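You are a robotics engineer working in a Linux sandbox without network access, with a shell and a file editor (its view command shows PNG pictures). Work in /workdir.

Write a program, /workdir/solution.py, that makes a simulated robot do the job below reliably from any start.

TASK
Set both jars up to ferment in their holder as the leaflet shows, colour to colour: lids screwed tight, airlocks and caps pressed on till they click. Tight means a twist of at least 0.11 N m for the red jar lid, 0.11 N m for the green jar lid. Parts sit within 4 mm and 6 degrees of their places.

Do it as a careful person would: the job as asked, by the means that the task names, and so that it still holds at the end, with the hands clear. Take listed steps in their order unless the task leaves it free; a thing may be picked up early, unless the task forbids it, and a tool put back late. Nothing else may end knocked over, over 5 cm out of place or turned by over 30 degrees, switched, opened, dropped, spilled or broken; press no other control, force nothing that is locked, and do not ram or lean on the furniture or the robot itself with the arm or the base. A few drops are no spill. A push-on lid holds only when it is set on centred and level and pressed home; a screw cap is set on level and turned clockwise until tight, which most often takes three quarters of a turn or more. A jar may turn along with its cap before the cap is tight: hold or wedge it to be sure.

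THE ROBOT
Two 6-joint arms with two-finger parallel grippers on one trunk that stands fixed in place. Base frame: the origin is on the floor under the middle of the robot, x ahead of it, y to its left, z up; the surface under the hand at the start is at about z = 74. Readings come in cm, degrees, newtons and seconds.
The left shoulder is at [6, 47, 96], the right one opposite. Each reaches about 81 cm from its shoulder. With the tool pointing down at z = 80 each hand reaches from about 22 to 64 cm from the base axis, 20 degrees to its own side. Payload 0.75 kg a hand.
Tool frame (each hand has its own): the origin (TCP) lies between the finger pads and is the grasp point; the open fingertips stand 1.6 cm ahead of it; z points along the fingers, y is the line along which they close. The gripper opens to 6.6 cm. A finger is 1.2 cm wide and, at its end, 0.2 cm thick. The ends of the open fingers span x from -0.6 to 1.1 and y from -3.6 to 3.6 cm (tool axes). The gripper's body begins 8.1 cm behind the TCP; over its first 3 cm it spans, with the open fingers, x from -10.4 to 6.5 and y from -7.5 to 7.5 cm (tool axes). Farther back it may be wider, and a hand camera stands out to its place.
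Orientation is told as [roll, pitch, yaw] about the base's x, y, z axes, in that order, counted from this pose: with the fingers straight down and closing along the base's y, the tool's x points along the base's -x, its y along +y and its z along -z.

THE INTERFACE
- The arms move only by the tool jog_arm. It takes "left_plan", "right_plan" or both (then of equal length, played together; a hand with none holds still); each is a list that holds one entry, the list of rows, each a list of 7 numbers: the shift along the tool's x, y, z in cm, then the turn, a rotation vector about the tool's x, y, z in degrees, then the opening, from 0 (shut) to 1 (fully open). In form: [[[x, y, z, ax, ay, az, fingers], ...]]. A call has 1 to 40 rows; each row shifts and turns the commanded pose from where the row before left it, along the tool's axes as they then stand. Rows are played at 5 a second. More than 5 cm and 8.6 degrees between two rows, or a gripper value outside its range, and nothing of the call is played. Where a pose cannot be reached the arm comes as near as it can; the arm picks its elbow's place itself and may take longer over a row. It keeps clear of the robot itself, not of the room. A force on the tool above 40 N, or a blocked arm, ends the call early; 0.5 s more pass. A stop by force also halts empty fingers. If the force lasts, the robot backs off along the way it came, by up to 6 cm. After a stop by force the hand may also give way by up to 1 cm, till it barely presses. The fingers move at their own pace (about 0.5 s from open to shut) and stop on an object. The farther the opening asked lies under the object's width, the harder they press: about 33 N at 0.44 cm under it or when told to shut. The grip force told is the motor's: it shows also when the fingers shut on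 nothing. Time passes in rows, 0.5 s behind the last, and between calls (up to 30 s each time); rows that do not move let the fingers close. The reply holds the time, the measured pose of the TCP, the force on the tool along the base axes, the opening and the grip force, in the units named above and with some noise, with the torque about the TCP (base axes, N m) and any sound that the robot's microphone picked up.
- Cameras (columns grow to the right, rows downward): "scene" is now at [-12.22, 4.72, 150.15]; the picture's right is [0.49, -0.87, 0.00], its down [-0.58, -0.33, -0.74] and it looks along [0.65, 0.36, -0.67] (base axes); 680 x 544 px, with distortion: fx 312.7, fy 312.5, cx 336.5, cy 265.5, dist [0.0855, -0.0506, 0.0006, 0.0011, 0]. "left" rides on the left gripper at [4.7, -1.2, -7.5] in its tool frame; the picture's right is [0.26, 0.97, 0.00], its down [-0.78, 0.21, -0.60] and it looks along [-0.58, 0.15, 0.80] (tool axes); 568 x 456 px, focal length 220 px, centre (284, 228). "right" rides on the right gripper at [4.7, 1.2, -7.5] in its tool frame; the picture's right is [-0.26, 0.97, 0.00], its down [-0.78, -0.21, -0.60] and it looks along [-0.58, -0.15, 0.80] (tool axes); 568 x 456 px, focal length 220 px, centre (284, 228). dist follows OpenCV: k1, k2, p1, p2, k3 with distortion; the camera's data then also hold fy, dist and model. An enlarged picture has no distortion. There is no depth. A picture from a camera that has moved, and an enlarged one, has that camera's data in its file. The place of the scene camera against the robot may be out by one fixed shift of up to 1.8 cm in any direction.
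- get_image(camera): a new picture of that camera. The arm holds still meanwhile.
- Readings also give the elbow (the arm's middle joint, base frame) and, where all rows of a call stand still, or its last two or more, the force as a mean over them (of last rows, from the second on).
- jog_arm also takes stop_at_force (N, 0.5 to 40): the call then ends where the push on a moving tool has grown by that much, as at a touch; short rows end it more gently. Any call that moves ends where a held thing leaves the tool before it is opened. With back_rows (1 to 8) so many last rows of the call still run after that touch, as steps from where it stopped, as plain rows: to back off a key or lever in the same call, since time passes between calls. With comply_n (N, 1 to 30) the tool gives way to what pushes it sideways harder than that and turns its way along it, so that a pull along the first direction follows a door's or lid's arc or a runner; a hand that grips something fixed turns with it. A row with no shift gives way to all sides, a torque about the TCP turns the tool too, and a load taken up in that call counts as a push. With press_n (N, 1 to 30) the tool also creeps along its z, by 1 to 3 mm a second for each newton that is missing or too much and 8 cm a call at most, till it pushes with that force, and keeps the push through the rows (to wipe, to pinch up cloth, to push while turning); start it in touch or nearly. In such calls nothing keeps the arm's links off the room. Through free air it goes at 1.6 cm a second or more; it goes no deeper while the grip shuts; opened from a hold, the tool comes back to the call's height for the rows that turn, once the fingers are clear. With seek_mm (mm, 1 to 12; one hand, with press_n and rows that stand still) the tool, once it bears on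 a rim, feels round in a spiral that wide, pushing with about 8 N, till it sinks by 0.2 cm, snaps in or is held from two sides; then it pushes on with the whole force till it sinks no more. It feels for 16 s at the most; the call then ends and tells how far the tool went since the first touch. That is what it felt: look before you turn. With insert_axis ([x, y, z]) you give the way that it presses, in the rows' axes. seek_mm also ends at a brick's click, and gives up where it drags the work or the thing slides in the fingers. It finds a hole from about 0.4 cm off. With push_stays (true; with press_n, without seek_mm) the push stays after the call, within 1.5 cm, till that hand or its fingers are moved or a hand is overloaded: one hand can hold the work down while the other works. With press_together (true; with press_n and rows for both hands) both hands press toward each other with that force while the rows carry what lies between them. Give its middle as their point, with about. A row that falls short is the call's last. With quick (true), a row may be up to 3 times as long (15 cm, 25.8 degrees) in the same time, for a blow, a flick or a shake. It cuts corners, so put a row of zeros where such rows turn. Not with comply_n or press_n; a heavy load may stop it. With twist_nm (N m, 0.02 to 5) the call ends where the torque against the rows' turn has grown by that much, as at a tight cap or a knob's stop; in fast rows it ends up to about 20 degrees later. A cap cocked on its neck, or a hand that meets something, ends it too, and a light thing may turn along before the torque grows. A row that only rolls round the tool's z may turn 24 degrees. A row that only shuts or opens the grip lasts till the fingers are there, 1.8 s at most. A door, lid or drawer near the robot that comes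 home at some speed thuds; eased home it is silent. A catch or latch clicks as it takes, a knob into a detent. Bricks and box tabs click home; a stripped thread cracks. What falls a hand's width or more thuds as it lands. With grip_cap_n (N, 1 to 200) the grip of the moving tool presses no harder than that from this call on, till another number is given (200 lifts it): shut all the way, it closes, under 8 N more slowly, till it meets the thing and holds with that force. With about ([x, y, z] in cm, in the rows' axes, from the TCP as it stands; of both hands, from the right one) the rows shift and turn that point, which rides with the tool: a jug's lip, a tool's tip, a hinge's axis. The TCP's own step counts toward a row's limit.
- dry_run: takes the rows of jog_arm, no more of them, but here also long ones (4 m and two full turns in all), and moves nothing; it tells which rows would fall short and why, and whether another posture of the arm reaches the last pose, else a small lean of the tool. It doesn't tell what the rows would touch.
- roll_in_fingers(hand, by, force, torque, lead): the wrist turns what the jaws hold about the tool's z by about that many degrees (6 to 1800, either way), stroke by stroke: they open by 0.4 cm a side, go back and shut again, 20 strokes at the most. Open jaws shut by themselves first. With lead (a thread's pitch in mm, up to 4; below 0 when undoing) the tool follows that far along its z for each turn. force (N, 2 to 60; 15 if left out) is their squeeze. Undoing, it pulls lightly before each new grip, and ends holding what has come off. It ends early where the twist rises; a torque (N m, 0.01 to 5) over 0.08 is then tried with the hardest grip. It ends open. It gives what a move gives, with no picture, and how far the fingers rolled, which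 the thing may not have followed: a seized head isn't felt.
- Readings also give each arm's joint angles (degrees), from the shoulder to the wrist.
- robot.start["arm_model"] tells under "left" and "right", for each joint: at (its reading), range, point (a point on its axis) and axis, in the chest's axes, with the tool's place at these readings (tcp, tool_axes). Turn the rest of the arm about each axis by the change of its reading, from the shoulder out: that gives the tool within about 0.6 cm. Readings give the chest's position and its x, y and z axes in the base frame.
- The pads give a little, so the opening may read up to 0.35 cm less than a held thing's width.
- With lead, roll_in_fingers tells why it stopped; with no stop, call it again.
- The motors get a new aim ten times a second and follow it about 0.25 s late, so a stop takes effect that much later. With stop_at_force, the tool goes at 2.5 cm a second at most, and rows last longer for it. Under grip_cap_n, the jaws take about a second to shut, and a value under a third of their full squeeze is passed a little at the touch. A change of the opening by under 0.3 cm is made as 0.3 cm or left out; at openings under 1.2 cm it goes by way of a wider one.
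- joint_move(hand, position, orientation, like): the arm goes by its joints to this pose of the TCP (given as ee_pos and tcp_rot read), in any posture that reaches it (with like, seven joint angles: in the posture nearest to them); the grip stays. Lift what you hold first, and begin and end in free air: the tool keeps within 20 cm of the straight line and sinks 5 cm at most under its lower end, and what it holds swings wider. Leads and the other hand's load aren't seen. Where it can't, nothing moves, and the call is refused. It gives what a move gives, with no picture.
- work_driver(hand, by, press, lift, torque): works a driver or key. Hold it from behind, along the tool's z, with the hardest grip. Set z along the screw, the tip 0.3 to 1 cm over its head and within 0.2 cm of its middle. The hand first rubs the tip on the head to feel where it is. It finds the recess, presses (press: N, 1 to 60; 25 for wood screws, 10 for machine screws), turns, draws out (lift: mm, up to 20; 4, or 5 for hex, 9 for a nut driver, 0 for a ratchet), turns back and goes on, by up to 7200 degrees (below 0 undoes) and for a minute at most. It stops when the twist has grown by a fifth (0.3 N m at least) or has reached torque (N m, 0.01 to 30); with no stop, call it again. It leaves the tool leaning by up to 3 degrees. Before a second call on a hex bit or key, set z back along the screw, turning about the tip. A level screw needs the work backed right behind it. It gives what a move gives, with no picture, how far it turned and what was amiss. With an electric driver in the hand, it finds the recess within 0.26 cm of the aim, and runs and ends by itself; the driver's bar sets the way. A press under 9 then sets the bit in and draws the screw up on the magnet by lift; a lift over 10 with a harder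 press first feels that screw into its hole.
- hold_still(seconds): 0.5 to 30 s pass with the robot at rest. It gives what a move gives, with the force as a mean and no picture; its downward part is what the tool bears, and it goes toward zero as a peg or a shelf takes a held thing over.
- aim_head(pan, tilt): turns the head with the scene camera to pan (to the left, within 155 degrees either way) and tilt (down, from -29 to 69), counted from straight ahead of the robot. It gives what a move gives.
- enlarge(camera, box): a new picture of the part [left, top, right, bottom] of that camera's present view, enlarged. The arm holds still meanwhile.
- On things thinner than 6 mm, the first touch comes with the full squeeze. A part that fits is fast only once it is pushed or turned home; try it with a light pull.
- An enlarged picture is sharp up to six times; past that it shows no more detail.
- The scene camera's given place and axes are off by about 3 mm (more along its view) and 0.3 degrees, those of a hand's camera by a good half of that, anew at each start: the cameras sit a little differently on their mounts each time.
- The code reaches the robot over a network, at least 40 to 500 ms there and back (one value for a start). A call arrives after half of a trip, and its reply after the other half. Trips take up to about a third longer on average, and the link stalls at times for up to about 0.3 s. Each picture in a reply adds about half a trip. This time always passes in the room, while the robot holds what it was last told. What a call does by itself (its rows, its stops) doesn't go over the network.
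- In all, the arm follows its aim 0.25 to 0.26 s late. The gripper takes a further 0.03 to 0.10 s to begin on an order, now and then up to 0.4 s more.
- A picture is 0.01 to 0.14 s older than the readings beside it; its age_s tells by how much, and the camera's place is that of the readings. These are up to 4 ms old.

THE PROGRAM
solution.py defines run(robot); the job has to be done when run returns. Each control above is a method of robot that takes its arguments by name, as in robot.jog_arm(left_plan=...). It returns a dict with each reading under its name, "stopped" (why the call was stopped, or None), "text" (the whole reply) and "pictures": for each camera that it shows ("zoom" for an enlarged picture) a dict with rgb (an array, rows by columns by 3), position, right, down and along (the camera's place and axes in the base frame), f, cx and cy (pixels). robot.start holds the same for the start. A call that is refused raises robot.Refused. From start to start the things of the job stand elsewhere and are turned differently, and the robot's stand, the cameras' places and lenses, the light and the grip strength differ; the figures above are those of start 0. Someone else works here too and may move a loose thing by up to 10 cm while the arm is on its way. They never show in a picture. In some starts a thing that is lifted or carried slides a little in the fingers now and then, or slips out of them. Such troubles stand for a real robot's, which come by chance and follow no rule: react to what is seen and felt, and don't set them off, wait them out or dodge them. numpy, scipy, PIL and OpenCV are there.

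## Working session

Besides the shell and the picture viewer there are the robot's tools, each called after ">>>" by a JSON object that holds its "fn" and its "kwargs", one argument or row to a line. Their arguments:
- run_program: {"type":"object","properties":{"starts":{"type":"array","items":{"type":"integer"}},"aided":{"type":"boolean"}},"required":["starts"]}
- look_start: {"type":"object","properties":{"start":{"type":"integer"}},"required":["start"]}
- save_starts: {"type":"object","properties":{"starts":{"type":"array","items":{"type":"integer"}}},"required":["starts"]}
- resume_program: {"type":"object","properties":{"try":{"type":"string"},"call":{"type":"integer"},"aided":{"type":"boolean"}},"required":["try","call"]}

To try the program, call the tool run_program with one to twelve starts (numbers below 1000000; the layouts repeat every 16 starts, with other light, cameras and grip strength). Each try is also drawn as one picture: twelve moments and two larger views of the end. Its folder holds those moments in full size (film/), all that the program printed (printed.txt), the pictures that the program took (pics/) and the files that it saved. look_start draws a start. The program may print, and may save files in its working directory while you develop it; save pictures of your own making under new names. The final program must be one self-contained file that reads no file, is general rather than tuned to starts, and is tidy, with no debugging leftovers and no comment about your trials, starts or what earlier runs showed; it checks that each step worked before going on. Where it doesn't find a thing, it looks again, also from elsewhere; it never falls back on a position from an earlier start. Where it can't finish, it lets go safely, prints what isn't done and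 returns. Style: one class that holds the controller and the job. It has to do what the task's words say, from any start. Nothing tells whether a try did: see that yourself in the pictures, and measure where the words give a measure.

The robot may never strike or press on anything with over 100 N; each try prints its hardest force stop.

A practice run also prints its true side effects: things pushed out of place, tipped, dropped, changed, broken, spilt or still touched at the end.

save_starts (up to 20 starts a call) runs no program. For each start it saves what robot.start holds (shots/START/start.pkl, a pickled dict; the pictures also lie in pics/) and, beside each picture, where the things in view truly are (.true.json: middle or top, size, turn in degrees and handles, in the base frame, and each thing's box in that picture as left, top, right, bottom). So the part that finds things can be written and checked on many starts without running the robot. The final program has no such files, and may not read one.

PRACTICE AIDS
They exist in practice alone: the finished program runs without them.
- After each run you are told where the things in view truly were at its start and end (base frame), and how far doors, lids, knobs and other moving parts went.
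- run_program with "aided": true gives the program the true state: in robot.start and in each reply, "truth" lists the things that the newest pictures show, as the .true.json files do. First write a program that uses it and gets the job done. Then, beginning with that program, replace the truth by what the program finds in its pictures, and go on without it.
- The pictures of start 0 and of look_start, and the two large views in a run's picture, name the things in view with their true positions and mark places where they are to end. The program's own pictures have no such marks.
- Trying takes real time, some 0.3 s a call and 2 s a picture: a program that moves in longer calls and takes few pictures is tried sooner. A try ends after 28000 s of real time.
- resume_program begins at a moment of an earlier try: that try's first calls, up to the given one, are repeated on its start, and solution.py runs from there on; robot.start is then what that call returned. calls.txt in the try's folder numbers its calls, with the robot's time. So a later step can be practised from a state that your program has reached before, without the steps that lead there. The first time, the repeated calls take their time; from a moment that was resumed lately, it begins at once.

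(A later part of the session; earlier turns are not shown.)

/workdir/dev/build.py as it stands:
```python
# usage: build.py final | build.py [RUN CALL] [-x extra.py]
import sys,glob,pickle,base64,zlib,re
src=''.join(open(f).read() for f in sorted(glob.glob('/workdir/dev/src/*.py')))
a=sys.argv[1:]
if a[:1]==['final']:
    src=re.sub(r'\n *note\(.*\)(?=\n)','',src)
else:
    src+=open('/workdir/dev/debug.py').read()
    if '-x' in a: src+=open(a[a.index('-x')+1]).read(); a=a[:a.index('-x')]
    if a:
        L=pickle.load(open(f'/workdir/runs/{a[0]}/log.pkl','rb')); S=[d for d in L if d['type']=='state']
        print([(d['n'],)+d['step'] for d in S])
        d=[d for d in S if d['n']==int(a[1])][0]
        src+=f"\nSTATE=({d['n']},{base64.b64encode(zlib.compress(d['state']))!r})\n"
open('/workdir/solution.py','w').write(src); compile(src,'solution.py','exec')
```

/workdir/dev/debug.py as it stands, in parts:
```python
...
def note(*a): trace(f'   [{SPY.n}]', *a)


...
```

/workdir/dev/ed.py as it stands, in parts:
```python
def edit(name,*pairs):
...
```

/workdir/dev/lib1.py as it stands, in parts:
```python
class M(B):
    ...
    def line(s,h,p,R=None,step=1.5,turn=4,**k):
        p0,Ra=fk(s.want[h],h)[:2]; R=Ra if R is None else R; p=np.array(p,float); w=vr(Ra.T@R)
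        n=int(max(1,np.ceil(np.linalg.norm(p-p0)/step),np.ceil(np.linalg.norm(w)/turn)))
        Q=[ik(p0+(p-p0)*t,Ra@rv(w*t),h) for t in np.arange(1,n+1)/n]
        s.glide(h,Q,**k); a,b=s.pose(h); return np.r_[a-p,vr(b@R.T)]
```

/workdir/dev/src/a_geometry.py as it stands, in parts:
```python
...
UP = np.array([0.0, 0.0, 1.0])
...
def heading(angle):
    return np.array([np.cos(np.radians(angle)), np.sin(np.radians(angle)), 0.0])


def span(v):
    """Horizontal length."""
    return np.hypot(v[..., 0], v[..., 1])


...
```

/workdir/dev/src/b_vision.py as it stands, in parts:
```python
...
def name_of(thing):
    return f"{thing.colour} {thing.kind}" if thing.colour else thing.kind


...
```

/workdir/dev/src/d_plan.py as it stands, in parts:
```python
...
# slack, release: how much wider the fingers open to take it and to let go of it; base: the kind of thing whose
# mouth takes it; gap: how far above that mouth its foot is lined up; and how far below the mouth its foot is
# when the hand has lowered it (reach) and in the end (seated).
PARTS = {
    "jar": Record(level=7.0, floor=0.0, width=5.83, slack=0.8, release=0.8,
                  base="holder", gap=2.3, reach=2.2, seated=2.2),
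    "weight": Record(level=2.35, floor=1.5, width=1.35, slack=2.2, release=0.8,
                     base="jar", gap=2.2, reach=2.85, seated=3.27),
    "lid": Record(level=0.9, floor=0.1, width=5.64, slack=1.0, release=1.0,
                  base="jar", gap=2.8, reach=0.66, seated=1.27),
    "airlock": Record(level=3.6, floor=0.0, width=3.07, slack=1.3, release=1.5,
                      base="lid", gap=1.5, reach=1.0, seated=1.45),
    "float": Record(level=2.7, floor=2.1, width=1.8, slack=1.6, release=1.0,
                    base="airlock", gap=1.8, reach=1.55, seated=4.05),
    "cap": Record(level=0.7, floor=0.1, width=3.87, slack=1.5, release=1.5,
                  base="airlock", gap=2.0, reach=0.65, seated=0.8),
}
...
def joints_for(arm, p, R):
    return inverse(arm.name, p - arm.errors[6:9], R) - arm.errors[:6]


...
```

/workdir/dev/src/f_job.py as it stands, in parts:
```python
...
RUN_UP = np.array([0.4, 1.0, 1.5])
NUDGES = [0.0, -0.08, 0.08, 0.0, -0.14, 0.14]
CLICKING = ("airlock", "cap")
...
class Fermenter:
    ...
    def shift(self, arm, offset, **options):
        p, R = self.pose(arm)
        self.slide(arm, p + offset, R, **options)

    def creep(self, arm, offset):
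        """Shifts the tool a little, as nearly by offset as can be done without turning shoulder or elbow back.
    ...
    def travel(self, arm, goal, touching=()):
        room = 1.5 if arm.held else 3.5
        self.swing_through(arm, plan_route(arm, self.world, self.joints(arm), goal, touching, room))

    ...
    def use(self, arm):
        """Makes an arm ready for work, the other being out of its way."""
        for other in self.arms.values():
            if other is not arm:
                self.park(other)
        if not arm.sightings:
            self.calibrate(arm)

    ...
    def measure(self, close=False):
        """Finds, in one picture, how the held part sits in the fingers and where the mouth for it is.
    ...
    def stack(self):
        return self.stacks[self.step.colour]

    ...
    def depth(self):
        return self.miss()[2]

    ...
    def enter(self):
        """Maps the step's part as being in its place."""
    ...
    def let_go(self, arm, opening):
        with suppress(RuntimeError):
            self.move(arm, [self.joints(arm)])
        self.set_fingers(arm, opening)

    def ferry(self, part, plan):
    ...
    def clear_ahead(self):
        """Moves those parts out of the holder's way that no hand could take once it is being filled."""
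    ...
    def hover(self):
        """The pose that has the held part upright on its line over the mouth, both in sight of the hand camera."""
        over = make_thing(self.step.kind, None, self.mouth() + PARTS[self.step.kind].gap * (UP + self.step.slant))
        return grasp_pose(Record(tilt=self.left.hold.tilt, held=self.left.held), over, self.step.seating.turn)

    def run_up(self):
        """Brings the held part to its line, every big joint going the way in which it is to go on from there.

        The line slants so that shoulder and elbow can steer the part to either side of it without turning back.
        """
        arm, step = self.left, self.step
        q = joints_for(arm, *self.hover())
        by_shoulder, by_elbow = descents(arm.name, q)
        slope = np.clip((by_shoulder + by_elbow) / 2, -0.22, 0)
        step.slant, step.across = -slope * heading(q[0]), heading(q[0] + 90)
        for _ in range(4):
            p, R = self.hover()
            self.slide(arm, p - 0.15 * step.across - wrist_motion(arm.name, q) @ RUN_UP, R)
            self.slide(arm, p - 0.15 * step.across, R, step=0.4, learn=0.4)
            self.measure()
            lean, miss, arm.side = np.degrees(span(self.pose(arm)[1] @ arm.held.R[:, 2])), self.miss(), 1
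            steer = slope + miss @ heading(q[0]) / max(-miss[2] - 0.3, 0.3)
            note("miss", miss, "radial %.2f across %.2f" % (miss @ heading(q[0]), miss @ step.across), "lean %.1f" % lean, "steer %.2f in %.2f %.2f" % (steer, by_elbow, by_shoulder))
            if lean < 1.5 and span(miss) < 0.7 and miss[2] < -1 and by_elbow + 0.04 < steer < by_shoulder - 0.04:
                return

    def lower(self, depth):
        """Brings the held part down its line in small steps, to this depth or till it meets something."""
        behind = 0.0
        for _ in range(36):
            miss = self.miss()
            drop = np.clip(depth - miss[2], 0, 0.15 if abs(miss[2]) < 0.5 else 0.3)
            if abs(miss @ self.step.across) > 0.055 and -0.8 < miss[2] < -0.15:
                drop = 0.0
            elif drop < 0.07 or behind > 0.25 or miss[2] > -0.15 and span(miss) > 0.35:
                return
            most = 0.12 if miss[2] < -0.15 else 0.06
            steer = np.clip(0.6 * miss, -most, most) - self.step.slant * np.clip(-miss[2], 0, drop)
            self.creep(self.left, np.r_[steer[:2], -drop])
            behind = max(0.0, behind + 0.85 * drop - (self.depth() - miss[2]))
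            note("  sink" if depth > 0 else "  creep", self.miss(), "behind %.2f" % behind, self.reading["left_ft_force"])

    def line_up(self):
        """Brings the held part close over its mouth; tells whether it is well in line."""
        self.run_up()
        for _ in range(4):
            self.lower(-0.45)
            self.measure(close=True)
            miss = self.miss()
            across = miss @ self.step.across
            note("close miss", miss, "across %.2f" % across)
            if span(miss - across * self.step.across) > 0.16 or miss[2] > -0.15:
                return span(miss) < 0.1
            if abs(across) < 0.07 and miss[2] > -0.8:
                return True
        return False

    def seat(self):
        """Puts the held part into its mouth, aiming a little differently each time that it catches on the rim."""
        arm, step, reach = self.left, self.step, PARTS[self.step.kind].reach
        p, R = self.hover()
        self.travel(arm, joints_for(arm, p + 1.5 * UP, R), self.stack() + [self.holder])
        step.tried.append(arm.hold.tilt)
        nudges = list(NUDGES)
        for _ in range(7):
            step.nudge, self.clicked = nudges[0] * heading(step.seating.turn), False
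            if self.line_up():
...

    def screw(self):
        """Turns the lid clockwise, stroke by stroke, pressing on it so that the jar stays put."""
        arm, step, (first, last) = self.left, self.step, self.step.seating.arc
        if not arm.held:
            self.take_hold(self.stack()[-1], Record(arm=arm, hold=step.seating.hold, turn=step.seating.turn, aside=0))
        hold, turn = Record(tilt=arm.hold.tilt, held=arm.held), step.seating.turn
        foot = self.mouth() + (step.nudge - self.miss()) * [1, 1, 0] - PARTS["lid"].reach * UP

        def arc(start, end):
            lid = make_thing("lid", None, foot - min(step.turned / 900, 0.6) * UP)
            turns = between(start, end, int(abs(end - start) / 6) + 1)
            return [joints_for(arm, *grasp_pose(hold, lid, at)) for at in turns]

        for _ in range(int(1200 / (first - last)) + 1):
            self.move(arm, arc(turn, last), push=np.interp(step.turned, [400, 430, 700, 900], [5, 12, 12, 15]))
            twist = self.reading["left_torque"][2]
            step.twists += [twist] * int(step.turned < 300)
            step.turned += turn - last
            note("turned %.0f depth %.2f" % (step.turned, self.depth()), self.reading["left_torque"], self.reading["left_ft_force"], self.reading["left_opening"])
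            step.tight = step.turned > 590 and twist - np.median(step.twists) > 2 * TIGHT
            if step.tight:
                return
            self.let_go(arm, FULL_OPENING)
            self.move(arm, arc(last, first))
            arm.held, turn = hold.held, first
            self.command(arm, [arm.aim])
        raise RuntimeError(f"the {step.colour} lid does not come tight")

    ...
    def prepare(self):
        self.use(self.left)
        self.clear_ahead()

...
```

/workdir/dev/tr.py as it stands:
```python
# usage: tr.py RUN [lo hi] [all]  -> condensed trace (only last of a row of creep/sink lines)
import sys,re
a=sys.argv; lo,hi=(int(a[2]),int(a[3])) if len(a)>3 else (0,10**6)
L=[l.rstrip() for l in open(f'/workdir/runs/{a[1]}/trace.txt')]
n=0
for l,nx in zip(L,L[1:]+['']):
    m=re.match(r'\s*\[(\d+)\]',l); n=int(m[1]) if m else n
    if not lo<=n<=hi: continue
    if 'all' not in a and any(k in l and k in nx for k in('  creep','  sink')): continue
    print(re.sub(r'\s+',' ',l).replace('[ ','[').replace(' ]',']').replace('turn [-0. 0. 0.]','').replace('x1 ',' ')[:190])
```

```bash
cd /workdir/dev && python3 tr.py 035_start4 138 243 | grep -v -E "fit |stops so" | cut -c1-130; echo; python3 tr.py 035_start4 625 749 | grep -v -E "fit |stops so" | cut -c1-130; echo;  python3 tr.py 035_start6 748 841 | grep -v -E "fit |stops so" | cut -c1-130
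```

```text
[140] t269 cpu27 line_up
 [144] miss [0.77 -0.21 -1.95] radial 0.69 across 0.39 lean 0.2 steer 0.42 in -0.20 0.22
 [148] miss [0.4 0.06 -1.82] radial 0.24 across 0.32 lean 0.7 steer 0.16 in -0.20 0.22
 [152] creep [0.04 -0.03 -0.49] behind 0.00 [-1.2, 1.4, 0.9]
 [154] close miss [0.05 -0.02 -0.47] across 0.02
 [160] sink [-0.18 0.04 -0.12] behind 0.30 [0.1, 0.4, 1.5]
[161] t297 cpu28 line_up
 [165] miss [0.1 0.15 -2.05] radial -0.04 across 0.18 lean 0.2 steer -0.02 in -0.18 0.22
 [170] creep [0.13 -0.09 -0.44] behind 0.00 [0.9, -1.1, 1.4]
 [172] close miss [0.15 -0.14 -0.31] across 0.01
[173] t313 cpu29 line_up
 [177] miss [0.13 0.24 -2.16] radial -0.08 across 0.26 lean 0.4 steer -0.04 in -0.18 0.22
 [183] creep [0.1 -0.16 -0.08] behind 0.00 [-3.3, 3.9, 0.6]
 [185] close miss [0.07 -0.16 -0.08] across -0.06
[186] t330 cpu30 line_up
 [190] miss [0.07 0.23 -2.1] radial -0.11 across 0.21 lean 0.2 steer -0.06 in -0.18 0.22
 [197] creep [0.09 -0.08 -0.26] behind 0.00 [2.7, -2.1, 0.8]
 [199] close miss [0.11 -0.07 -0.23] across 0.02
 [206] sink [-0.11 0.05 0.26] behind 0.33 [0.9, -1.2, 1.3]
[207] t358 cpu31 line_up
 [211] miss [0.27 0.02 -2.04] radial 0.18 across 0.21 lean 0.3 steer 0.10 in -0.18 0.22
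 [218] creep [0.1 -0.1 -0.2] behind 0.00 [-2.6, 3.1, 0.8]
 [220] close miss [0.11 -0.09 -0.18] across 0.01
 [236] sink [0.02 0.09 2.72] behind 0.28 [-3.1, 2.9, 2.6]
[241] t404 cpu32 check
[243] t405 cpu32 install weight red
 [243] tilt 25 cost 0.9
[243] t405 cpu33 pick weight

[627] t1178 cpu66 line_up
 [631] miss [0.19 -0.02 -1.19] radial 0.15 across 0.12 lean 0.7 steer 0.17 in -0.09 0.34
 [633] creep [-0.02 0.08 -0.98] behind 0.30 [1.0, -0.7, 2.2]
 [635] close miss [0.05 0.01 -1.] across 0.05
 [638] creep [0.07 -0.12 -0.37] behind 0.00 [0.3, -0.2, 1.0]
 [640] close miss [0.13 -0.15 -0.38] across -0.01
[641] t1195 cpu67 line_up
 [645] miss [0.24 0.23 -1.71] radial 0.01 across 0.33 lean 0.2 steer 0.00 in -0.09 0.34
 [650] creep [0.1 -0.19 -0.08] behind 0.00 [2.0, -1.2, 1.7]
 [652] close miss [0.13 -0.23 -0.06] across -0.07
[653] t1210 cpu68 line_up
 [657] miss [0.28 0.01 -1.29] radial 0.19 across 0.20 lean 0.4 steer 0.19 in -0.09 0.34
 [658] creep [0.15 0.01 -1.3] behind 0.26 [-1.5, 1.0, 1.8]
 [660] close miss [0.15 0.01 -1.28] across 0.11
 [664] creep [-0.03 -0.05 -0.2] behind 0.00 [-0.1, -2.4, 0.9]
 [666] close miss [-0.03 -0.08 -0.15] across -0.08
 [667] creep [-0.05 -0.11 -0.1] behind 0.00 [0.9, 0.0, 1.6]
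 [669] close miss [-0.01 -0.09 -0.06] across -0.07
 [674] sink [-0.01 0.18 0.37] behind 0.25 [0.8, 0.4, 1.8]
[675] t1238 cpu69 line_up
 [679] miss [-0.11 0.25 -2.04] radial -0.26 across 0.10 lean 0.4 steer -0.15 in -0.09 0.34
 [683] miss [0.1 0.16 -1.65] radial -0.04 across 0.18 lean 0.1 steer -0.03 in -0.09 0.34
 [691] creep [0.17 -0.08 -0.11] behind 0.00 [1.2, -1.0, 1.5]
 [693] close miss [0.2 -0.11 -0.1] across 0.06
[694] t1263 cpu70 line_up
 [698] miss [0.1 0.14 -1.76] radial -0.02 across 0.17 lean 0.2 steer -0.02 in -0.09 0.34
 [712] creep [-0.01 -0.06 -0.13] behind 0.00 [1.7, -0.1, 0.8]
 [714] close miss [0.05 -0.1 -0.09] across -0.04
[715] t1291 cpu71 line_up
 [719] miss [0.05 0.16 -1.79] radial -0.08 across 0.14 lean 0.2 steer -0.05 in -0.09 0.34
 [723] miss [0. 0.1 -1.75] radial -0.07 across 0.07 lean 0.2 steer -0.05 in -0.09 0.34
 [728] creep [-0.06 0.01 -0.32] behind 0.00 [-0.5, 1.2, 1.4]
 [730] close miss [-0. -0.02 -0.31] across -0.02
 [742] sink [0.02 0.09 1.67] behind 0.00 [-0.3, -0.1, 1.4]
[747] t1334 cpu73 check
[749] t1336 cpu73 install float red
[749] t1336 cpu75 ferry float
[749] t1336 cpu75 pick float

 [748] width 3.85
[750] t1541 cpu205 line_up
 [754] miss [0.41 0.28 -1.93] radial 0.06 across 0.49 lean 0.9 steer 0.04 in -0.10 0.38
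 [759] creep [0.01 -0.05 -0.34] behind 0.00 [0.8, -1.1, 2.5]
 [761] close miss [0.03 -0.1 -0.27] across -0.05
 [765] sink [-0.11 -0.04 0.01] behind 0.36 [-2.9, 4.2, 2.7]
[766] t1563 cpu206 line_up
 [770] miss [0.03 0.19 -1.89] radial -0.13 across 0.15 lean 0.1 steer -0.08 in -0.09 0.38
 [774] miss [0.15 0.22 -1.89] radial -0.07 across 0.26 lean 0.3 steer -0.05 in -0.09 0.38
 [780] creep [0.05 -0.09 -0.25] behind 0.00 [0.7, -1.5, 2.5]
 [782] close miss [0.04 -0.14 -0.16] across -0.06
 [786] sink [-0.01 -0.09 0.02] behind 0.26 [-4.4, 5.5, 2.5]
[787] t1592 cpu207 line_up
 [791] miss [0.21 0.17 -2.02] radial 0.00 across 0.27 lean 0.1 steer 0.00 in -0.08 0.38
 [797] creep [-0.04 0.01 -0.37] behind 0.00 [0.7, -2.0, 1.7]
 [799] close miss [-0.03 -0.03 -0.32] across -0.04
 [805] sink [-0.1 0.12 0.02] behind 0.36 [1.9, -3.4, 11.5]
[806] t1618 cpu208 line_up
 [810] miss [0.14 0.09 -1.64] radial 0.02 across 0.16 lean 0.7 steer 0.02 in -0.08 0.38
 [813] creep [-0.02 0.04 -1.01] behind 0.28 [0.4, -0.4, 1.6]
 [815] close miss [-0.01 0.02 -0.97] across -0.00
 [818] creep [0.02 -0.1 -0.3] behind 0.00 [1.0, -1.0, 2.4]
 [820] close miss [0.05 -0.11 -0.26] across -0.03
 [827] sink [0. 0. 0.66] behind 0.00 [0.2, -0.5, 4.8]
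[827] t1646 cpu209 press
 [828] push 3.0 [-0.04 0.03 -0.03] [4.0, -4.7, 6.9]
 [829] push 5.5 [-0.03 0.01 -0.03] [1.7, -1.6, 7.7]
 [830] push 8.0 [-0.11 0.07 -0.05] [1.1, 0.9, 8.8]
 [831] ['heard: snap']
 [831] push 10.5 [-0.08 0.04 -0.14] [-2.4, 3.5, 9.5]
[836] t1659 cpu210 check
```

```bash
cd /workdir/dev && cat lagview.py; python3 tr.py 035_start4 165 197 all | grep -E "creep|miss" | cut -c1-100;  python3 tr.py 035_start4 645 714 all | grep -E "creep|miss" | cut -c1-100
```

```text
from fits import *
def q_of(r,h='left'): return inverse(h,np.array(r[h+'_ee_pos']),Rotation.from_euler('xyz',r[h+'_tcp_rot'],degrees=True).as_matrix()@TOOL_DOWN)
L=load(sys.argv[1]); last=np.zeros(6); p=R=None; lo,hi=int(sys.argv[2]),int(sys.argv[3]); cmd0=np.zeros(6); pic=np.zeros(6)
for d in L:
    if d['type']=='state' and p is None: p,R,_=forward('left',pickle.loads(d['state'])['left'].aim)
    if d['type']=='call' and d['name']=='joint_move' and d['args']['hand']=='left':
        p=np.array(d['args']['position']); R=Rotation.from_euler('xyz',d['args']['orientation'],degrees=True).as_matrix()@TOOL_DOWN
    if d['type']=='call' and 'left_plan' in d['args']:
        for row in np.round(d['args']['left_plan'][0],2): p=p+R@row[:3]; R=R@rotation(*row[3:6])
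        q=q_of(d['reply']); cmd=inverse('left',p,R)
        if lo<=d['n']<=hi: print(d['n'],'q',q.round(0),'dcmd',cmd-cmd0,'dq',q-last,'lag',q-cmd)
        last=q; cmd0=cmd
    if d['type']=='fit' and lo<=d['n']<=hi and abs(d['cam']['q']-pic).max()>0:
        pic=d['cam']['q']
        if abs(pic-last).max()>.07: print('     pic-reading',pic-last)
 [165] miss [0.1 0.15 -2.05] radial -0.04 across 0.18 lean 0.2 steer -0.02 in -0.18 0.22
 [166] creep [0.04 0.08 -1.76] behind 0.00 [-0.6, 1.8, 0.8]
 [167] creep [0.01 0.06 -1.49] behind 0.00 [1.4, -1.2, 0.3]
 [168] creep [-0.02 0.08 -1.26] behind 0.03 [0.3, -0.5, 1.6]
 [169] creep [0.01 0.05 -0.89] behind 0.00 [0.3, -0.8, 2.1]
 [170] creep [0.13 -0.09 -0.44] behind 0.00 [0.9, -1.1, 1.4]
 [172] close miss [0.15 -0.14 -0.31] across 0.01
 [177] miss [0.13 0.24 -2.16] radial -0.08 across 0.26 lean 0.4 steer -0.04 in -0.18 0.22
 [178] creep [0.02 0.16 -1.84] behind 0.00 [0.4, -1.1, 2.6]
 [179] creep [0. 0.12 -1.59] behind 0.01 [1.5, -0.5, 1.2]
 [180] creep [0.06 -0.08 -1.11] behind 0.00 [1.4, -2.6, 0.6]
 [181] creep [0.01 -0.05 -0.94] behind 0.09 [0.8, -0.8, 1.0]
 [182] creep [0.06 -0.1 -0.61] behind 0.01 [0.3, -1.2, 1.6]
 [183] creep [0.1 -0.16 -0.08] behind 0.00 [-3.3, 3.9, 0.6]
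 [185] close miss [0.07 -0.16 -0.08] across -0.06
 [190] miss [0.07 0.23 -2.1] radial -0.11 across 0.21 lean 0.2 steer -0.06 in -0.18 0.22
 [191] creep [-0.03 0.17 -1.82] behind 0.00 [1.1, -0.6, 1.2]
 [192] creep [0.12 -0.05 -1.2] behind 0.00 [1.4, -1.9, 1.9]
 [193] creep [0.04 -0.12 -0.86] behind 0.00 [-3.8, 2.5, 0.7]
 [194] creep [-0.05 -0.02 -0.8] behind 0.20 [1.6, -1.7, 1.8]
 [195] creep [-0.04 -0.1 -0.47] behind 0.13 [0.9, -0.7, 1.2]
 [196] creep [0.01 -0.12 -0.34] behind 0.00 [-0.5, 2.2, 0.2]
 [197] creep [0.09 -0.08 -0.26] behind 0.00 [2.7, -2.1, 0.8]
 [645] miss [0.24 0.23 -1.71] radial 0.01 across 0.33 lean 0.2 steer 0.00 in -0.09 0.34
 [646] creep [0.09 0.11 -1.38] behind 0.00 [0.6, -0.9, 2.0]
 [647] creep [0.02 -0.03 -1.01] behind 0.00 [-0.8, 0.9, 1.0]
 [648] creep [-0.08 -0.03 -0.85] behind 0.09 [0.2, -0.6, 1.6]
 [649] creep [0. -0.09 -0.41] behind 0.00 [2.2, -1.7, 2.0]
 [650] creep [0.1 -0.19 -0.08] behind 0.00 [2.0, -1.2, 1.7]
 [652] close miss [0.13 -0.23 -0.06] across -0.07
 [657] miss [0.28 0.01 -1.29] radial 0.19 across 0.20 lean 0.4 steer 0.19 in -0.09 0.34
 [658] creep [0.15 0.01 -1.3] behind 0.26 [-1.5, 1.0, 1.8]
 [660] close miss [0.15 0.01 -1.28] across 0.11
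 [661] creep [0.07 -0.02 -1.01] behind 0.00 [-2.9, 2.1, 0.7]
 [662] creep [-0.05 0.05 -0.93] behind 0.18 [1.3, -1.6, 2.6]
 [663] creep [-0.07 0.09 -0.64] behind 0.14 [0.8, -1.0, 2.8]
 [664] creep [-0.03 -0.05 -0.2] behind 0.00 [-0.1, -2.4, 0.9]
 [666] close miss [-0.03 -0.08 -0.15] across -0.08
 [667] creep [-0.05 -0.11 -0.1] behind 0.00 [0.9, 0.0, 1.6]
 [669] close miss [-0.01 -0.09 -0.06] across -0.07
 [679] miss [-0.11 0.25 -2.04] radial -0.26 across 0.10 lean 0.4 steer -0.15 in -0.09 0.34
 [683] miss [0.1 0.16 -1.65] radial -0.04 across 0.18 lean 0.1 steer -0.03 in -0.09 0.34
 [684] creep [0.06 0.04 -1.33] behind 0.00 [1.2, -1.0, 1.8]
 [685] creep [-0.02 0.04 -1.26] behind 0.19 [0.9, -1.0, 2.3]
 [686] creep [-0.13 -0.04 -0.91] behind 0.09 [1.1, -0.7, 1.6]
 [687] creep [-0.06 -0.07 -0.59] behind 0.03 [0.7, 0.2, 2.0]
 [688] creep [-0.03 -0.05 -0.55] behind 0.00 [1.5, -0.2, 1.7]
 [689] creep [0.2 -0.03 -0.21] behind 0.00 [0.7, -0.7, 2.3]
 [690] creep [0.21 -0.03 -0.17] behind 0.00 [1.6, -1.5, 1.7]
 [691] creep [0.17 -0.08 -0.11] behind 0.00 [1.2, -1.0, 1.5]
 [693] close miss [0.2 -0.11 -0.1] across 0.06
 [698] miss [0.1 0.14 -1.76] radial -0.02 across 0.17 lean 0.2 steer -0.02 in -0.09 0.34
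 [699] creep [-0.07 0.03 -1.53] behind 0.03 [0.8, -1.0, 2.1]
 [700] creep [-0.06 0.01 -1.26] behind 0.01 [1.3, -1.1, 3.0]
 [701] creep [-0.07 -0.01 -0.92] behind 0.00 [0.6, -1.2, 2.1]
 [702] creep [-0.08 -0. -0.7] behind 0.04 [0.3, -0.8, 2.5]
 [703] creep [-0.05 -0.01 -0.64] behind 0.00 [0.6, -0.5, 2.5]
 [704] creep [-0.07 -0.03 -0.5] behind 0.02 [1.2, -0.3, 1.7]
 [705] creep [-0.07 -0.04 -0.44] behind 0.00 [0.5, -0.1, 2.1]
 [706] creep [-0.07 -0.04 -0.39] behind 0.00 [0.6, 0.1, 1.7]
 [707] creep [-0.03 -0.06 -0.32] behind 0.00 [0.8, -0.3, 1.8]
 [708] creep [-0.03 -0.07 -0.27] behind 0.00 [-0.2, 0.9, 1.9]
 [709] creep [-0.02 -0.07 -0.23] behind 0.00 [0.7, -0.6, 1.4]
 [710] creep [-0.02 -0.08 -0.19] behind 0.00 [-0.8, 0.4, 1.1]
 [711] creep [-0.05 -0.08 -0.17] behind 0.00 [-0.4, -0.3, 0.4]
 [712] creep [-0.01 -0.06 -0.13] behind 0.00 [1.7, -0.1, 0.8]
 [714] close miss [0.05 -0.1 -0.09] across -0.04
```

```bash
cd /workdir/dev && python3 lagview.py 035_start4 175 197 | cut -c1-170;  python3 lagview.py 035_start4 643 650| cut -c1-170;  python3 lagview.py 035_start4 681 712| cut -c1-170
```

```text
175 q [-45.  44.  56.  -1.  48.  -3.] dcmd [ 0.54  3.6   1.97  0.85 -3.09 -1.39] dq [ 0.24  0.99  0.99  0.49 -2.2  -0.89] lag [-0.13  0.51 -0.21 -0.13  0.77  0.23]
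     pic-reading [ 0.01  0.1  -0.1   0.    0.1  -0.02]
178 q [-45.  45.  56.  -1.  47.  -3.] dcmd [ 0.15  0.06  0.47  0.1  -0.54 -0.18] dq [ 0.15  0.22  0.35  0.09 -0.57 -0.18] lag [-0.13  0.66 -0.33 -0.13  0.74  0.23]
179 q [-45.  45.  56.  -1.  47.  -3.] dcmd [ 0.07 -0.01  0.6   0.04 -0.6  -0.08] dq [ 0.04  0.1   0.29  0.02 -0.4  -0.04] lag [-0.17  0.78 -0.65 -0.16  0.93  0.28]
180 q [-45.  45.  57.  -1.  46.  -4.] dcmd [ 0.06  0.05  0.49  0.04 -0.54 -0.07] dq [ 0.13 -0.04  0.92  0.2  -0.69 -0.24] lag [-0.1   0.69 -0.21 -0.    0.79  0.11]
181 q [-45.  45.  57.  -1.  46.  -4.] dcmd [-0.01  0.29  0.05 -0.01 -0.34  0.02] dq [-0.02  0.08  0.25 -0.15 -0.54  0.14] lag [-0.12  0.48 -0.   -0.14  0.58  0.23]
182 q [-45.  45.  58.  -1.  45.  -4.] dcmd [ 0.01  0.2   0.21 -0.   -0.41  0.  ] dq [ 0.04  0.01  0.62  0.15 -0.63 -0.13] lag [-0.09  0.29  0.41  0.02  0.37  0.09]
183 q [-45.  45.  58.  -1.  45.  -4.] dcmd [-0.    0.19 -0.02 -0.01 -0.17  0.01] dq [ 0.    0.52 -0.11 -0.05  0.09  0.01] lag [-0.09  0.62  0.33 -0.02  0.62  0.09]
     pic-reading [-0.01 -0.04  0.12 -0.07 -0.17  0.15]
186 q [-45.  45.  58.  -1.  46.  -4.] dcmd [-0.1  -2.73 -0.84 -0.09  1.74  0.23] dq [ 0.02 -0.46 -0.14  0.2   0.92  0.07] lag [ 0.03  2.89  1.02  0.27 -0.2  -0.07]
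187 q [-46.  43.  54.  -2.  50.  -2.] dcmd [-0.68 -1.65 -3.01 -0.76  4.03  1.38] dq [-0.59 -1.45 -3.46 -0.94  4.3   1.25] lag [ 0.12  3.09  0.58  0.09  0.07 -0.2 ]
188 q [-45.  44.  56.  -1.  47.  -3.] dcmd [ 0.54  3.53  2.2   0.79 -3.34 -1.29] dq [ 0.34  1.01  1.53  0.63 -2.96 -1.13] lag [-0.09  0.57 -0.09 -0.07  0.45 -0.04]
     pic-reading [ 0.    0.07 -0.09 -0.    0.12 -0.01]
191 q [-45.  45.  56.  -1.  47.  -4.] dcmd [ 0.11 -0.01  0.6   0.08 -0.59 -0.14] dq [ 0.11  0.21  0.23  0.07 -0.45 -0.14] lag [-0.09  0.79 -0.46 -0.08  0.6  -0.03]
192 q [-45.  44.  57.  -1.  46.  -4.] dcmd [ 0.07  0.01  0.55  0.04 -0.57 -0.08] dq [ 0.08 -0.02  1.09  0.14 -0.67 -0.17] lag [-0.09  0.76  0.08  0.02  0.5  -0.12]
193 q [-45.  45.  57.  -1.  46.  -4.] dcmd [ 0.02  0.33 -0.02  0.01 -0.31 -0.02] dq [ 0.1   0.28  0.1   0.06 -0.28 -0.13] lag [-0.01  0.72  0.19  0.06  0.52 -0.22]
194 q [-45.  45.  57.  -1.  45.  -4.] dcmd [ 0.    0.31  0.03 -0.   -0.34  0.  ] dq [-0.05  0.08  0.12 -0.14 -0.6   0.17] lag [-0.06  0.48  0.29 -0.08  0.25 -0.06]
195 q [-45.  45.  58.  -1.  45.  -4.] dcmd [ 0.01  0.13  0.33 -0.   -0.46  0.  ] dq [ 0.05  0.03  0.6   0.03 -0.62 -0.05] lag [-0.02  0.38  0.56 -0.04  0.09 -0.12]
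196 q [-45.  45.  58.  -1.  45.  -4.] dcmd [-0.24  0.01 -0.02 -0.19  0.01  0.34] dq [-0.01  0.05  0.11  0.05 -0.06  0.05] lag [ 0.22  0.42  0.69  0.19  0.02 -0.4 ]
197 q [-45.  45.  58.  -1.  45.  -3.] dcmd [-0.04 -0.02  0.03 -0.03 -0.01  0.06] dq [-0.11  0.04  0.05 -0.17  0.02  0.3 ] lag [ 0.15  0.49  0.7   0.05  0.04 -0.16]
643 q [-45.  36.  59.  -2.  47.  -3.] dcmd [ 0.62  3.33  2.45  0.7  -3.05 -0.72] dq [ 0.19  0.75  2.01  0.34 -2.76 -0.31] lag [-0.21  0.56 -0.3  -0.15  0.72  0.13]
646 q [-45.  37.  59.  -2.  46.  -3.] dcmd [ 0.18  0.06  0.47  0.15 -0.53 -0.24] dq [ 0.19  0.19  0.39  0.05 -0.48 -0.1 ] lag [-0.21  0.69 -0.38 -0.25  0.77  0.26]
647 q [-45.  37.  60.  -2.  46.  -3.] dcmd [ 0.09  0.06  0.48  0.06 -0.54 -0.1 ] dq [ 0.14  0.07  0.55  0.1  -0.52 -0.17] lag [-0.15  0.71 -0.31 -0.21  0.78  0.19]
648 q [-45.  37.  60.  -2.  45.  -3.] dcmd [ 0.01  0.14  0.33 -0.01 -0.47  0.01] dq [ 0.08  0.08  0.26  0.07 -0.55 -0.08] lag [-0.08  0.65 -0.38 -0.14  0.71  0.1 ]
649 q [-45.  37.  61.  -2.  45.  -3.] dcmd [-0.23  0.02  0.53 -0.23 -0.55  0.35] dq [-0.01  0.05  0.67  0.01 -0.51  0.07] lag [ 0.14  0.67 -0.24  0.1   0.74 -0.18]
650 q [-45.  37.  61.  -2.  45.  -3.] dcmd [-0.04 -0.    0.01 -0.04 -0.01  0.06] dq [-0.01  0.01  0.48 -0.04 -0.19  0.02] lag [ 0.18  0.69  0.23  0.1   0.56 -0.22]
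681 q [-45.  36.  59.  -2.  47.  -3.] dcmd [ 0.65  3.23  2.56  0.74 -3.24 -0.76] dq [ 0.47  0.91  2.17  0.59 -2.58 -0.64] lag [-0.13  0.41  0.16 -0.12  0.36  0.05]
     pic-reading [-0.    0.16 -0.1  -0.01  0.03  0.  ]
684 q [-45.  36.  59.  -2.  46.  -3.] dcmd [ 0.12 -0.01  0.6   0.09 -0.59 -0.14] dq [ 0.09  0.12  0.6  -0.04 -0.61  0.04] lag [-0.16  0.53  0.16 -0.24  0.34  0.24]
685 q [-45.  36.  59.  -2.  46.  -3.] dcmd [ 0.04  0.1   0.4   0.02 -0.5  -0.04] dq [ 0.08  0.08  0.04  0.16 -0.22 -0.24] lag [-0.12  0.51 -0.19 -0.11  0.61  0.04]
686 q [-45.  37.  60.  -2.  45.  -3.] dcmd [ 0.01 -0.    0.57 -0.01 -0.57  0.01] dq [ 0.11  0.09  0.57 -0.   -0.76  0.01] lag [-0.02  0.6  -0.19 -0.1   0.42  0.04]
687 q [-45.  37.  61.  -2.  45.  -3.] dcmd [-0.24  0.    0.58 -0.23 -0.57  0.37] dq [-0.02  0.02  0.52  0.02 -0.43  0.09] lag [ 0.21  0.62 -0.25  0.14  0.56 -0.24]
688 q [-45.  37.  61.  -1.  45.  -3.] dcmd [-0.06  0.01 -0.03 -0.05  0.02  0.08] dq [-0.02 -0.    0.1   0.07 -0.1  -0.12] lag [ 0.25  0.6  -0.12  0.26  0.44 -0.43]
689 q [-45.  37.  61.  -2.  45.  -3.] dcmd [-0.04 -0.    0.01 -0.04 -0.01  0.06] dq [-0.2   0.04  0.41 -0.21 -0.04  0.29] lag [ 0.09  0.64  0.28  0.09  0.41 -0.21]
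690 q [-45.  37.  61.  -2.  45.  -3.] dcmd [ 0.24  0.    0.01  0.22 -0.02 -0.34] dq [-0.01 -0.    0.08 -0.01 -0.08  0.01] lag [-0.16  0.64  0.35 -0.14  0.35  0.15]
691 q [-45.  37.  61.  -2.  45.  -3.] dcmd [ 0.08  0.01 -0.02  0.07  0.01 -0.11] dq [ 0.06  0.02  0.08  0.05 -0.1  -0.08] lag [-0.17  0.65  0.45 -0.15  0.24  0.18]
694 q [-45.  37.  60.  -2.  46.  -3.] dcmd [-0.17 -2.34 -1.27 -0.08  1.53  0.15] dq [ 0.06  0.04 -1.35  0.12  1.51 -0.09] lag [ 0.05  3.03  0.37  0.05  0.22 -0.07]
695 q [-46.  36.  57.  -2.  50.  -2.] dcmd [-0.66 -0.92 -3.5  -0.78  3.94  0.78] dq [-0.67 -1.13 -3.37 -0.76  4.    0.81] lag [ 0.04  2.82  0.51  0.08  0.28 -0.04]
696 q [-45.  36.  59.  -2.  47.  -3.] dcmd [ 0.66  3.28  2.48  0.68 -3.24 -0.74] dq [ 0.37  0.58  2.51  0.16 -3.42 -0.36] lag [-0.25  0.12  0.55 -0.44  0.1   0.34]
     pic-reading [ 0.06  0.03  0.08 -0.04 -0.01  0.06]
699 q [-45.  36.  59.  -2.  46.  -3.] dcmd [ 0.11  0.03  0.51  0.08 -0.54 -0.13] dq [ 0.27  0.21  0.21  0.12 -0.32 -0.21] lag [-0.09  0.3   0.24 -0.4   0.32  0.26]
700 q [-45.  36.  60.  -2.  46.  -3.] dcmd [-0.    0.01  0.57 -0.02 -0.58  0.02] dq [-0.    0.03  0.46 -0.02 -0.49  0.02] lag [-0.09  0.33  0.13 -0.4   0.41  0.26]
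701 q [-45.  36.  60.  -2.  45.  -3.] dcmd [-0.   -0.    0.57 -0.02 -0.57  0.02] dq [ 0.03  0.02  0.69  0.1  -0.81 -0.15] lag [-0.05  0.35  0.24 -0.28  0.17  0.08]
702 q [-45.  36.  61.  -2.  45.  -3.] dcmd [-0.    0.02  0.55 -0.02 -0.57  0.02] dq [ 0.    0.1   0.25 -0.01 -0.35  0.02] lag [-0.05  0.42 -0.06 -0.28  0.39  0.08]
703 q [-45.  36.  61.  -2.  45.  -3.] dcmd [0. 0. 0. 0. 0. 0.] dq [-0.02  0.01  0.06 -0.03  0.03  0.03] lag [-0.07  0.43  0.   -0.3   0.43  0.1 ]
704 q [-45.  37.  61.  -2.  44.  -3.] dcmd [ 0.    0.02  0.32 -0.01 -0.35  0.01] dq [ 0.02  0.06  0.16  0.01 -0.22 -0.02] lag [-0.05  0.47 -0.16 -0.28  0.55  0.07]
705 q [-45.  37.  61.  -2.  44.  -3.] dcmd [0. 0. 0. 0. 0. 0.] dq [ 0.01  0.    0.11  0.   -0.11 -0.01] lag [-0.04  0.47 -0.05 -0.28  0.44  0.06]
706 q [-45.  37.  61.  -2.  44.  -3.] dcmd [0. 0. 0. 0. 0. 0.] dq [ 0.04  0.02  0.06  0.17 -0.07 -0.15] lag [-0.    0.49  0.01 -0.11  0.36 -0.09]
707 q [-45.  37.  61.  -2.  44.  -3.] dcmd [0. 0. 0. 0. 0. 0.] dq [-0.01 -0.    0.1  -0.02  0.    0.02] lag [-0.01  0.49  0.11 -0.13  0.37 -0.07]
708 q [-45.  37.  61.  -2.  44.  -3.] dcmd [0. 0. 0. 0. 0. 0.] dq [ 0.01 -0.    0.1   0.   -0.1  -0.01] lag [-0.01  0.49  0.21 -0.12  0.27 -0.08]
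709 q [-45.  37.  61.  -2.  44.  -3.] dcmd [0. 0. 0. 0. 0. 0.] dq [-0.03  0.09 -0.14 -0.12  0.15  0.18] lag [-0.04  0.58  0.07 -0.25  0.43  0.11]
710 q [-45.  37.  61.  -2.  44.  -3.] dcmd [0. 0. 0. 0. 0. 0.] dq [ 0.01 -0.    0.08  0.   -0.08 -0.01] lag [-0.03  0.57  0.15 -0.24  0.35  0.1 ]
711 q [-45.  37.  61.  -2.  44.  -3.] dcmd [0. 0. 0. 0. 0. 0.] dq [ 0.02  0.04 -0.03  0.01 -0.01 -0.02] lag [-0.02  0.61  0.12 -0.23  0.34  0.08]
712 q [-45.  37.  61.  -2.  44.  -3.] dcmd [-0.23 -0.   -0.01 -0.21  0.02  0.33] dq [-0.06 -0.    0.08 -0.15 -0.07  0.23] lag [ 0.15  0.61  0.21 -0.16  0.24 -0.02]
```

```bash
cd /workdir/dev && cat > /tmp/e2.py <<'EOF'
from ed import edit
edit('f_job',
('    def lower(self, depth):','    def screw(self):'),
'''    def lower(self, depth):
        """Brings the held part down its line in small steps, to this depth or till it meets something."""
        play, behind, free = PARTS[self.step.kind].play, 0.0, self.reading["left_ft_force"][2]
        for _ in range(40):
            miss = self.miss()
            drop = np.clip(depth - miss[2], 0, 0.15 if abs(miss[2]) < 0.5 else 0.3)
            at_rim, push = -0.15 < miss[2] < 0.45, self.reading["left_ft_force"][2] - free
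            met = behind > (0.2 if push > 4.5 else 0.2 + 2 * play if at_rim else 0.7)
            if abs(miss @ self.step.across) > 0.55 * play and -0.8 < miss[2] < -0.15:
                drop = 0.0
            elif drop < 0.07 or met or miss[2] > -0.15 and span(miss) > 0.35:
                return
            most = 0.12 if miss[2] < -0.15 else 0.06
            steer = np.clip(0.6 * miss, -most, most) - self.step.slant * np.clip(-miss[2], 0, drop)
            self.creep(self.left, np.r_[steer[:2], -drop])
            behind = max(0.0, behind + 0.85 * drop - (self.depth() - miss[2]))
            note("  sink" if depth > 0 else "  creep", self.miss(), "behind %.2f" % behind, self.reading["left_ft_force"])

    def line_up(self):
        """Brings the held part close over its mouth; tells whether it is well in line."""
        play = PARTS[self.step.kind].play
        self.run_up()
        for _ in range(4):
            self.lower(-0.45)
            self.measure(close=True)
            miss = self.miss()
            across = miss @ self.step.across
            note("close miss", miss, "across %.2f" % across)
            if span(miss - across * self.step.across) > play + 0.05 or miss[2] > -0.15:
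                return span(miss) < play
            if abs(across) < 0.7 * play and miss[2] > -0.8:
                return True
        return False

    def seat(self):
        """Puts the held part into its mouth, aiming a little differently each time that it catches on the rim."""
        arm, step, reach = self.left, self.step, PARTS[self.step.kind].reach
        p, R = self.hover()
        self.travel(arm, joints_for(arm, p + 1.5 * UP, R), self.stack() + [self.holder])
        step.tried.append(arm.hold.tilt)
        nudges = list(NUDGES)
        for _ in range(12):
            step.nudge, self.clicked = nudges[0] * heading(step.seating.turn), False
            if self.line_up():
                self.lower(reach)
                if self.depth() > reach - 0.3:
                    return self.enter()
                nudges.append(nudges.pop(0))
            self.shift(arm, (max(self.depth(), 0) + 0.6) * UP, step=0.4)
        raise RuntimeError(f"the {name_of(arm.held)} does not go in")

''',
'-0.22, 0)','-0.22, 0.12)',
'''        self.use(self.left)
        self.clear_ahead()''','''        with suppress(RuntimeError):
            self.use(self.arms["right"])
        self.use(self.left)
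        self.clear_ahead()''',
'NUDGES = [0.0, -0.08, 0.08, 0.0, -0.14, 0.14]','NUDGES = [0.0, 0.0, -0.07, 0.07, 0.0, -0.13, 0.13]')
edit('d_plan',
'base="holder", gap=2.3,','base="holder", gap=2.3, play=0.2,',
'base="jar", gap=2.2,','base="jar", gap=2.2, play=0.17,',
'base="jar", gap=2.8,','base="jar", gap=2.8, play=0.11,',
'base="lid", gap=1.5,','base="lid", gap=1.5, play=0.1,',
'base="airlock", gap=1.8,','base="airlock", gap=1.8, play=0.2,',
'base="airlock", gap=2.0,','base="airlock", gap=2.0, play=0.1,',
'''gap: how far above that mouth its foot is lined up; and how far below the mouth its foot is
# when the hand has lowered it (reach) and in the end (seated).''','''gap: how far above that mouth its foot is lined up; play: how far aside it still goes in; and how
# far below the mouth its foot is when the hand has lowered it (reach) and in the end (seated).''')
EOF
cat ed.py; PYTHONPATH=. python3 /tmp/e2.py && python3 build.py && cd .. && python3 -c "import solution" && grep -n "def screw" dev/src/f_job.py
```

```text
def edit(name,*pairs):
    path=name if '/' in name else f'/workdir/dev/src/{name}.py'; s=open(path).read()
    for a,b in zip(pairs[::2],pairs[1::2]):
        if isinstance(a,tuple):
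            i=s.index(a[0]); j=s.index(a[1],i); s=s[:i]+b+s[j:]
        else:
            assert s.count(a)==1,(s.count(a),a); s=s.replace(a,b)
    open(path,'w').write(s)
488:    def screw(self):
```

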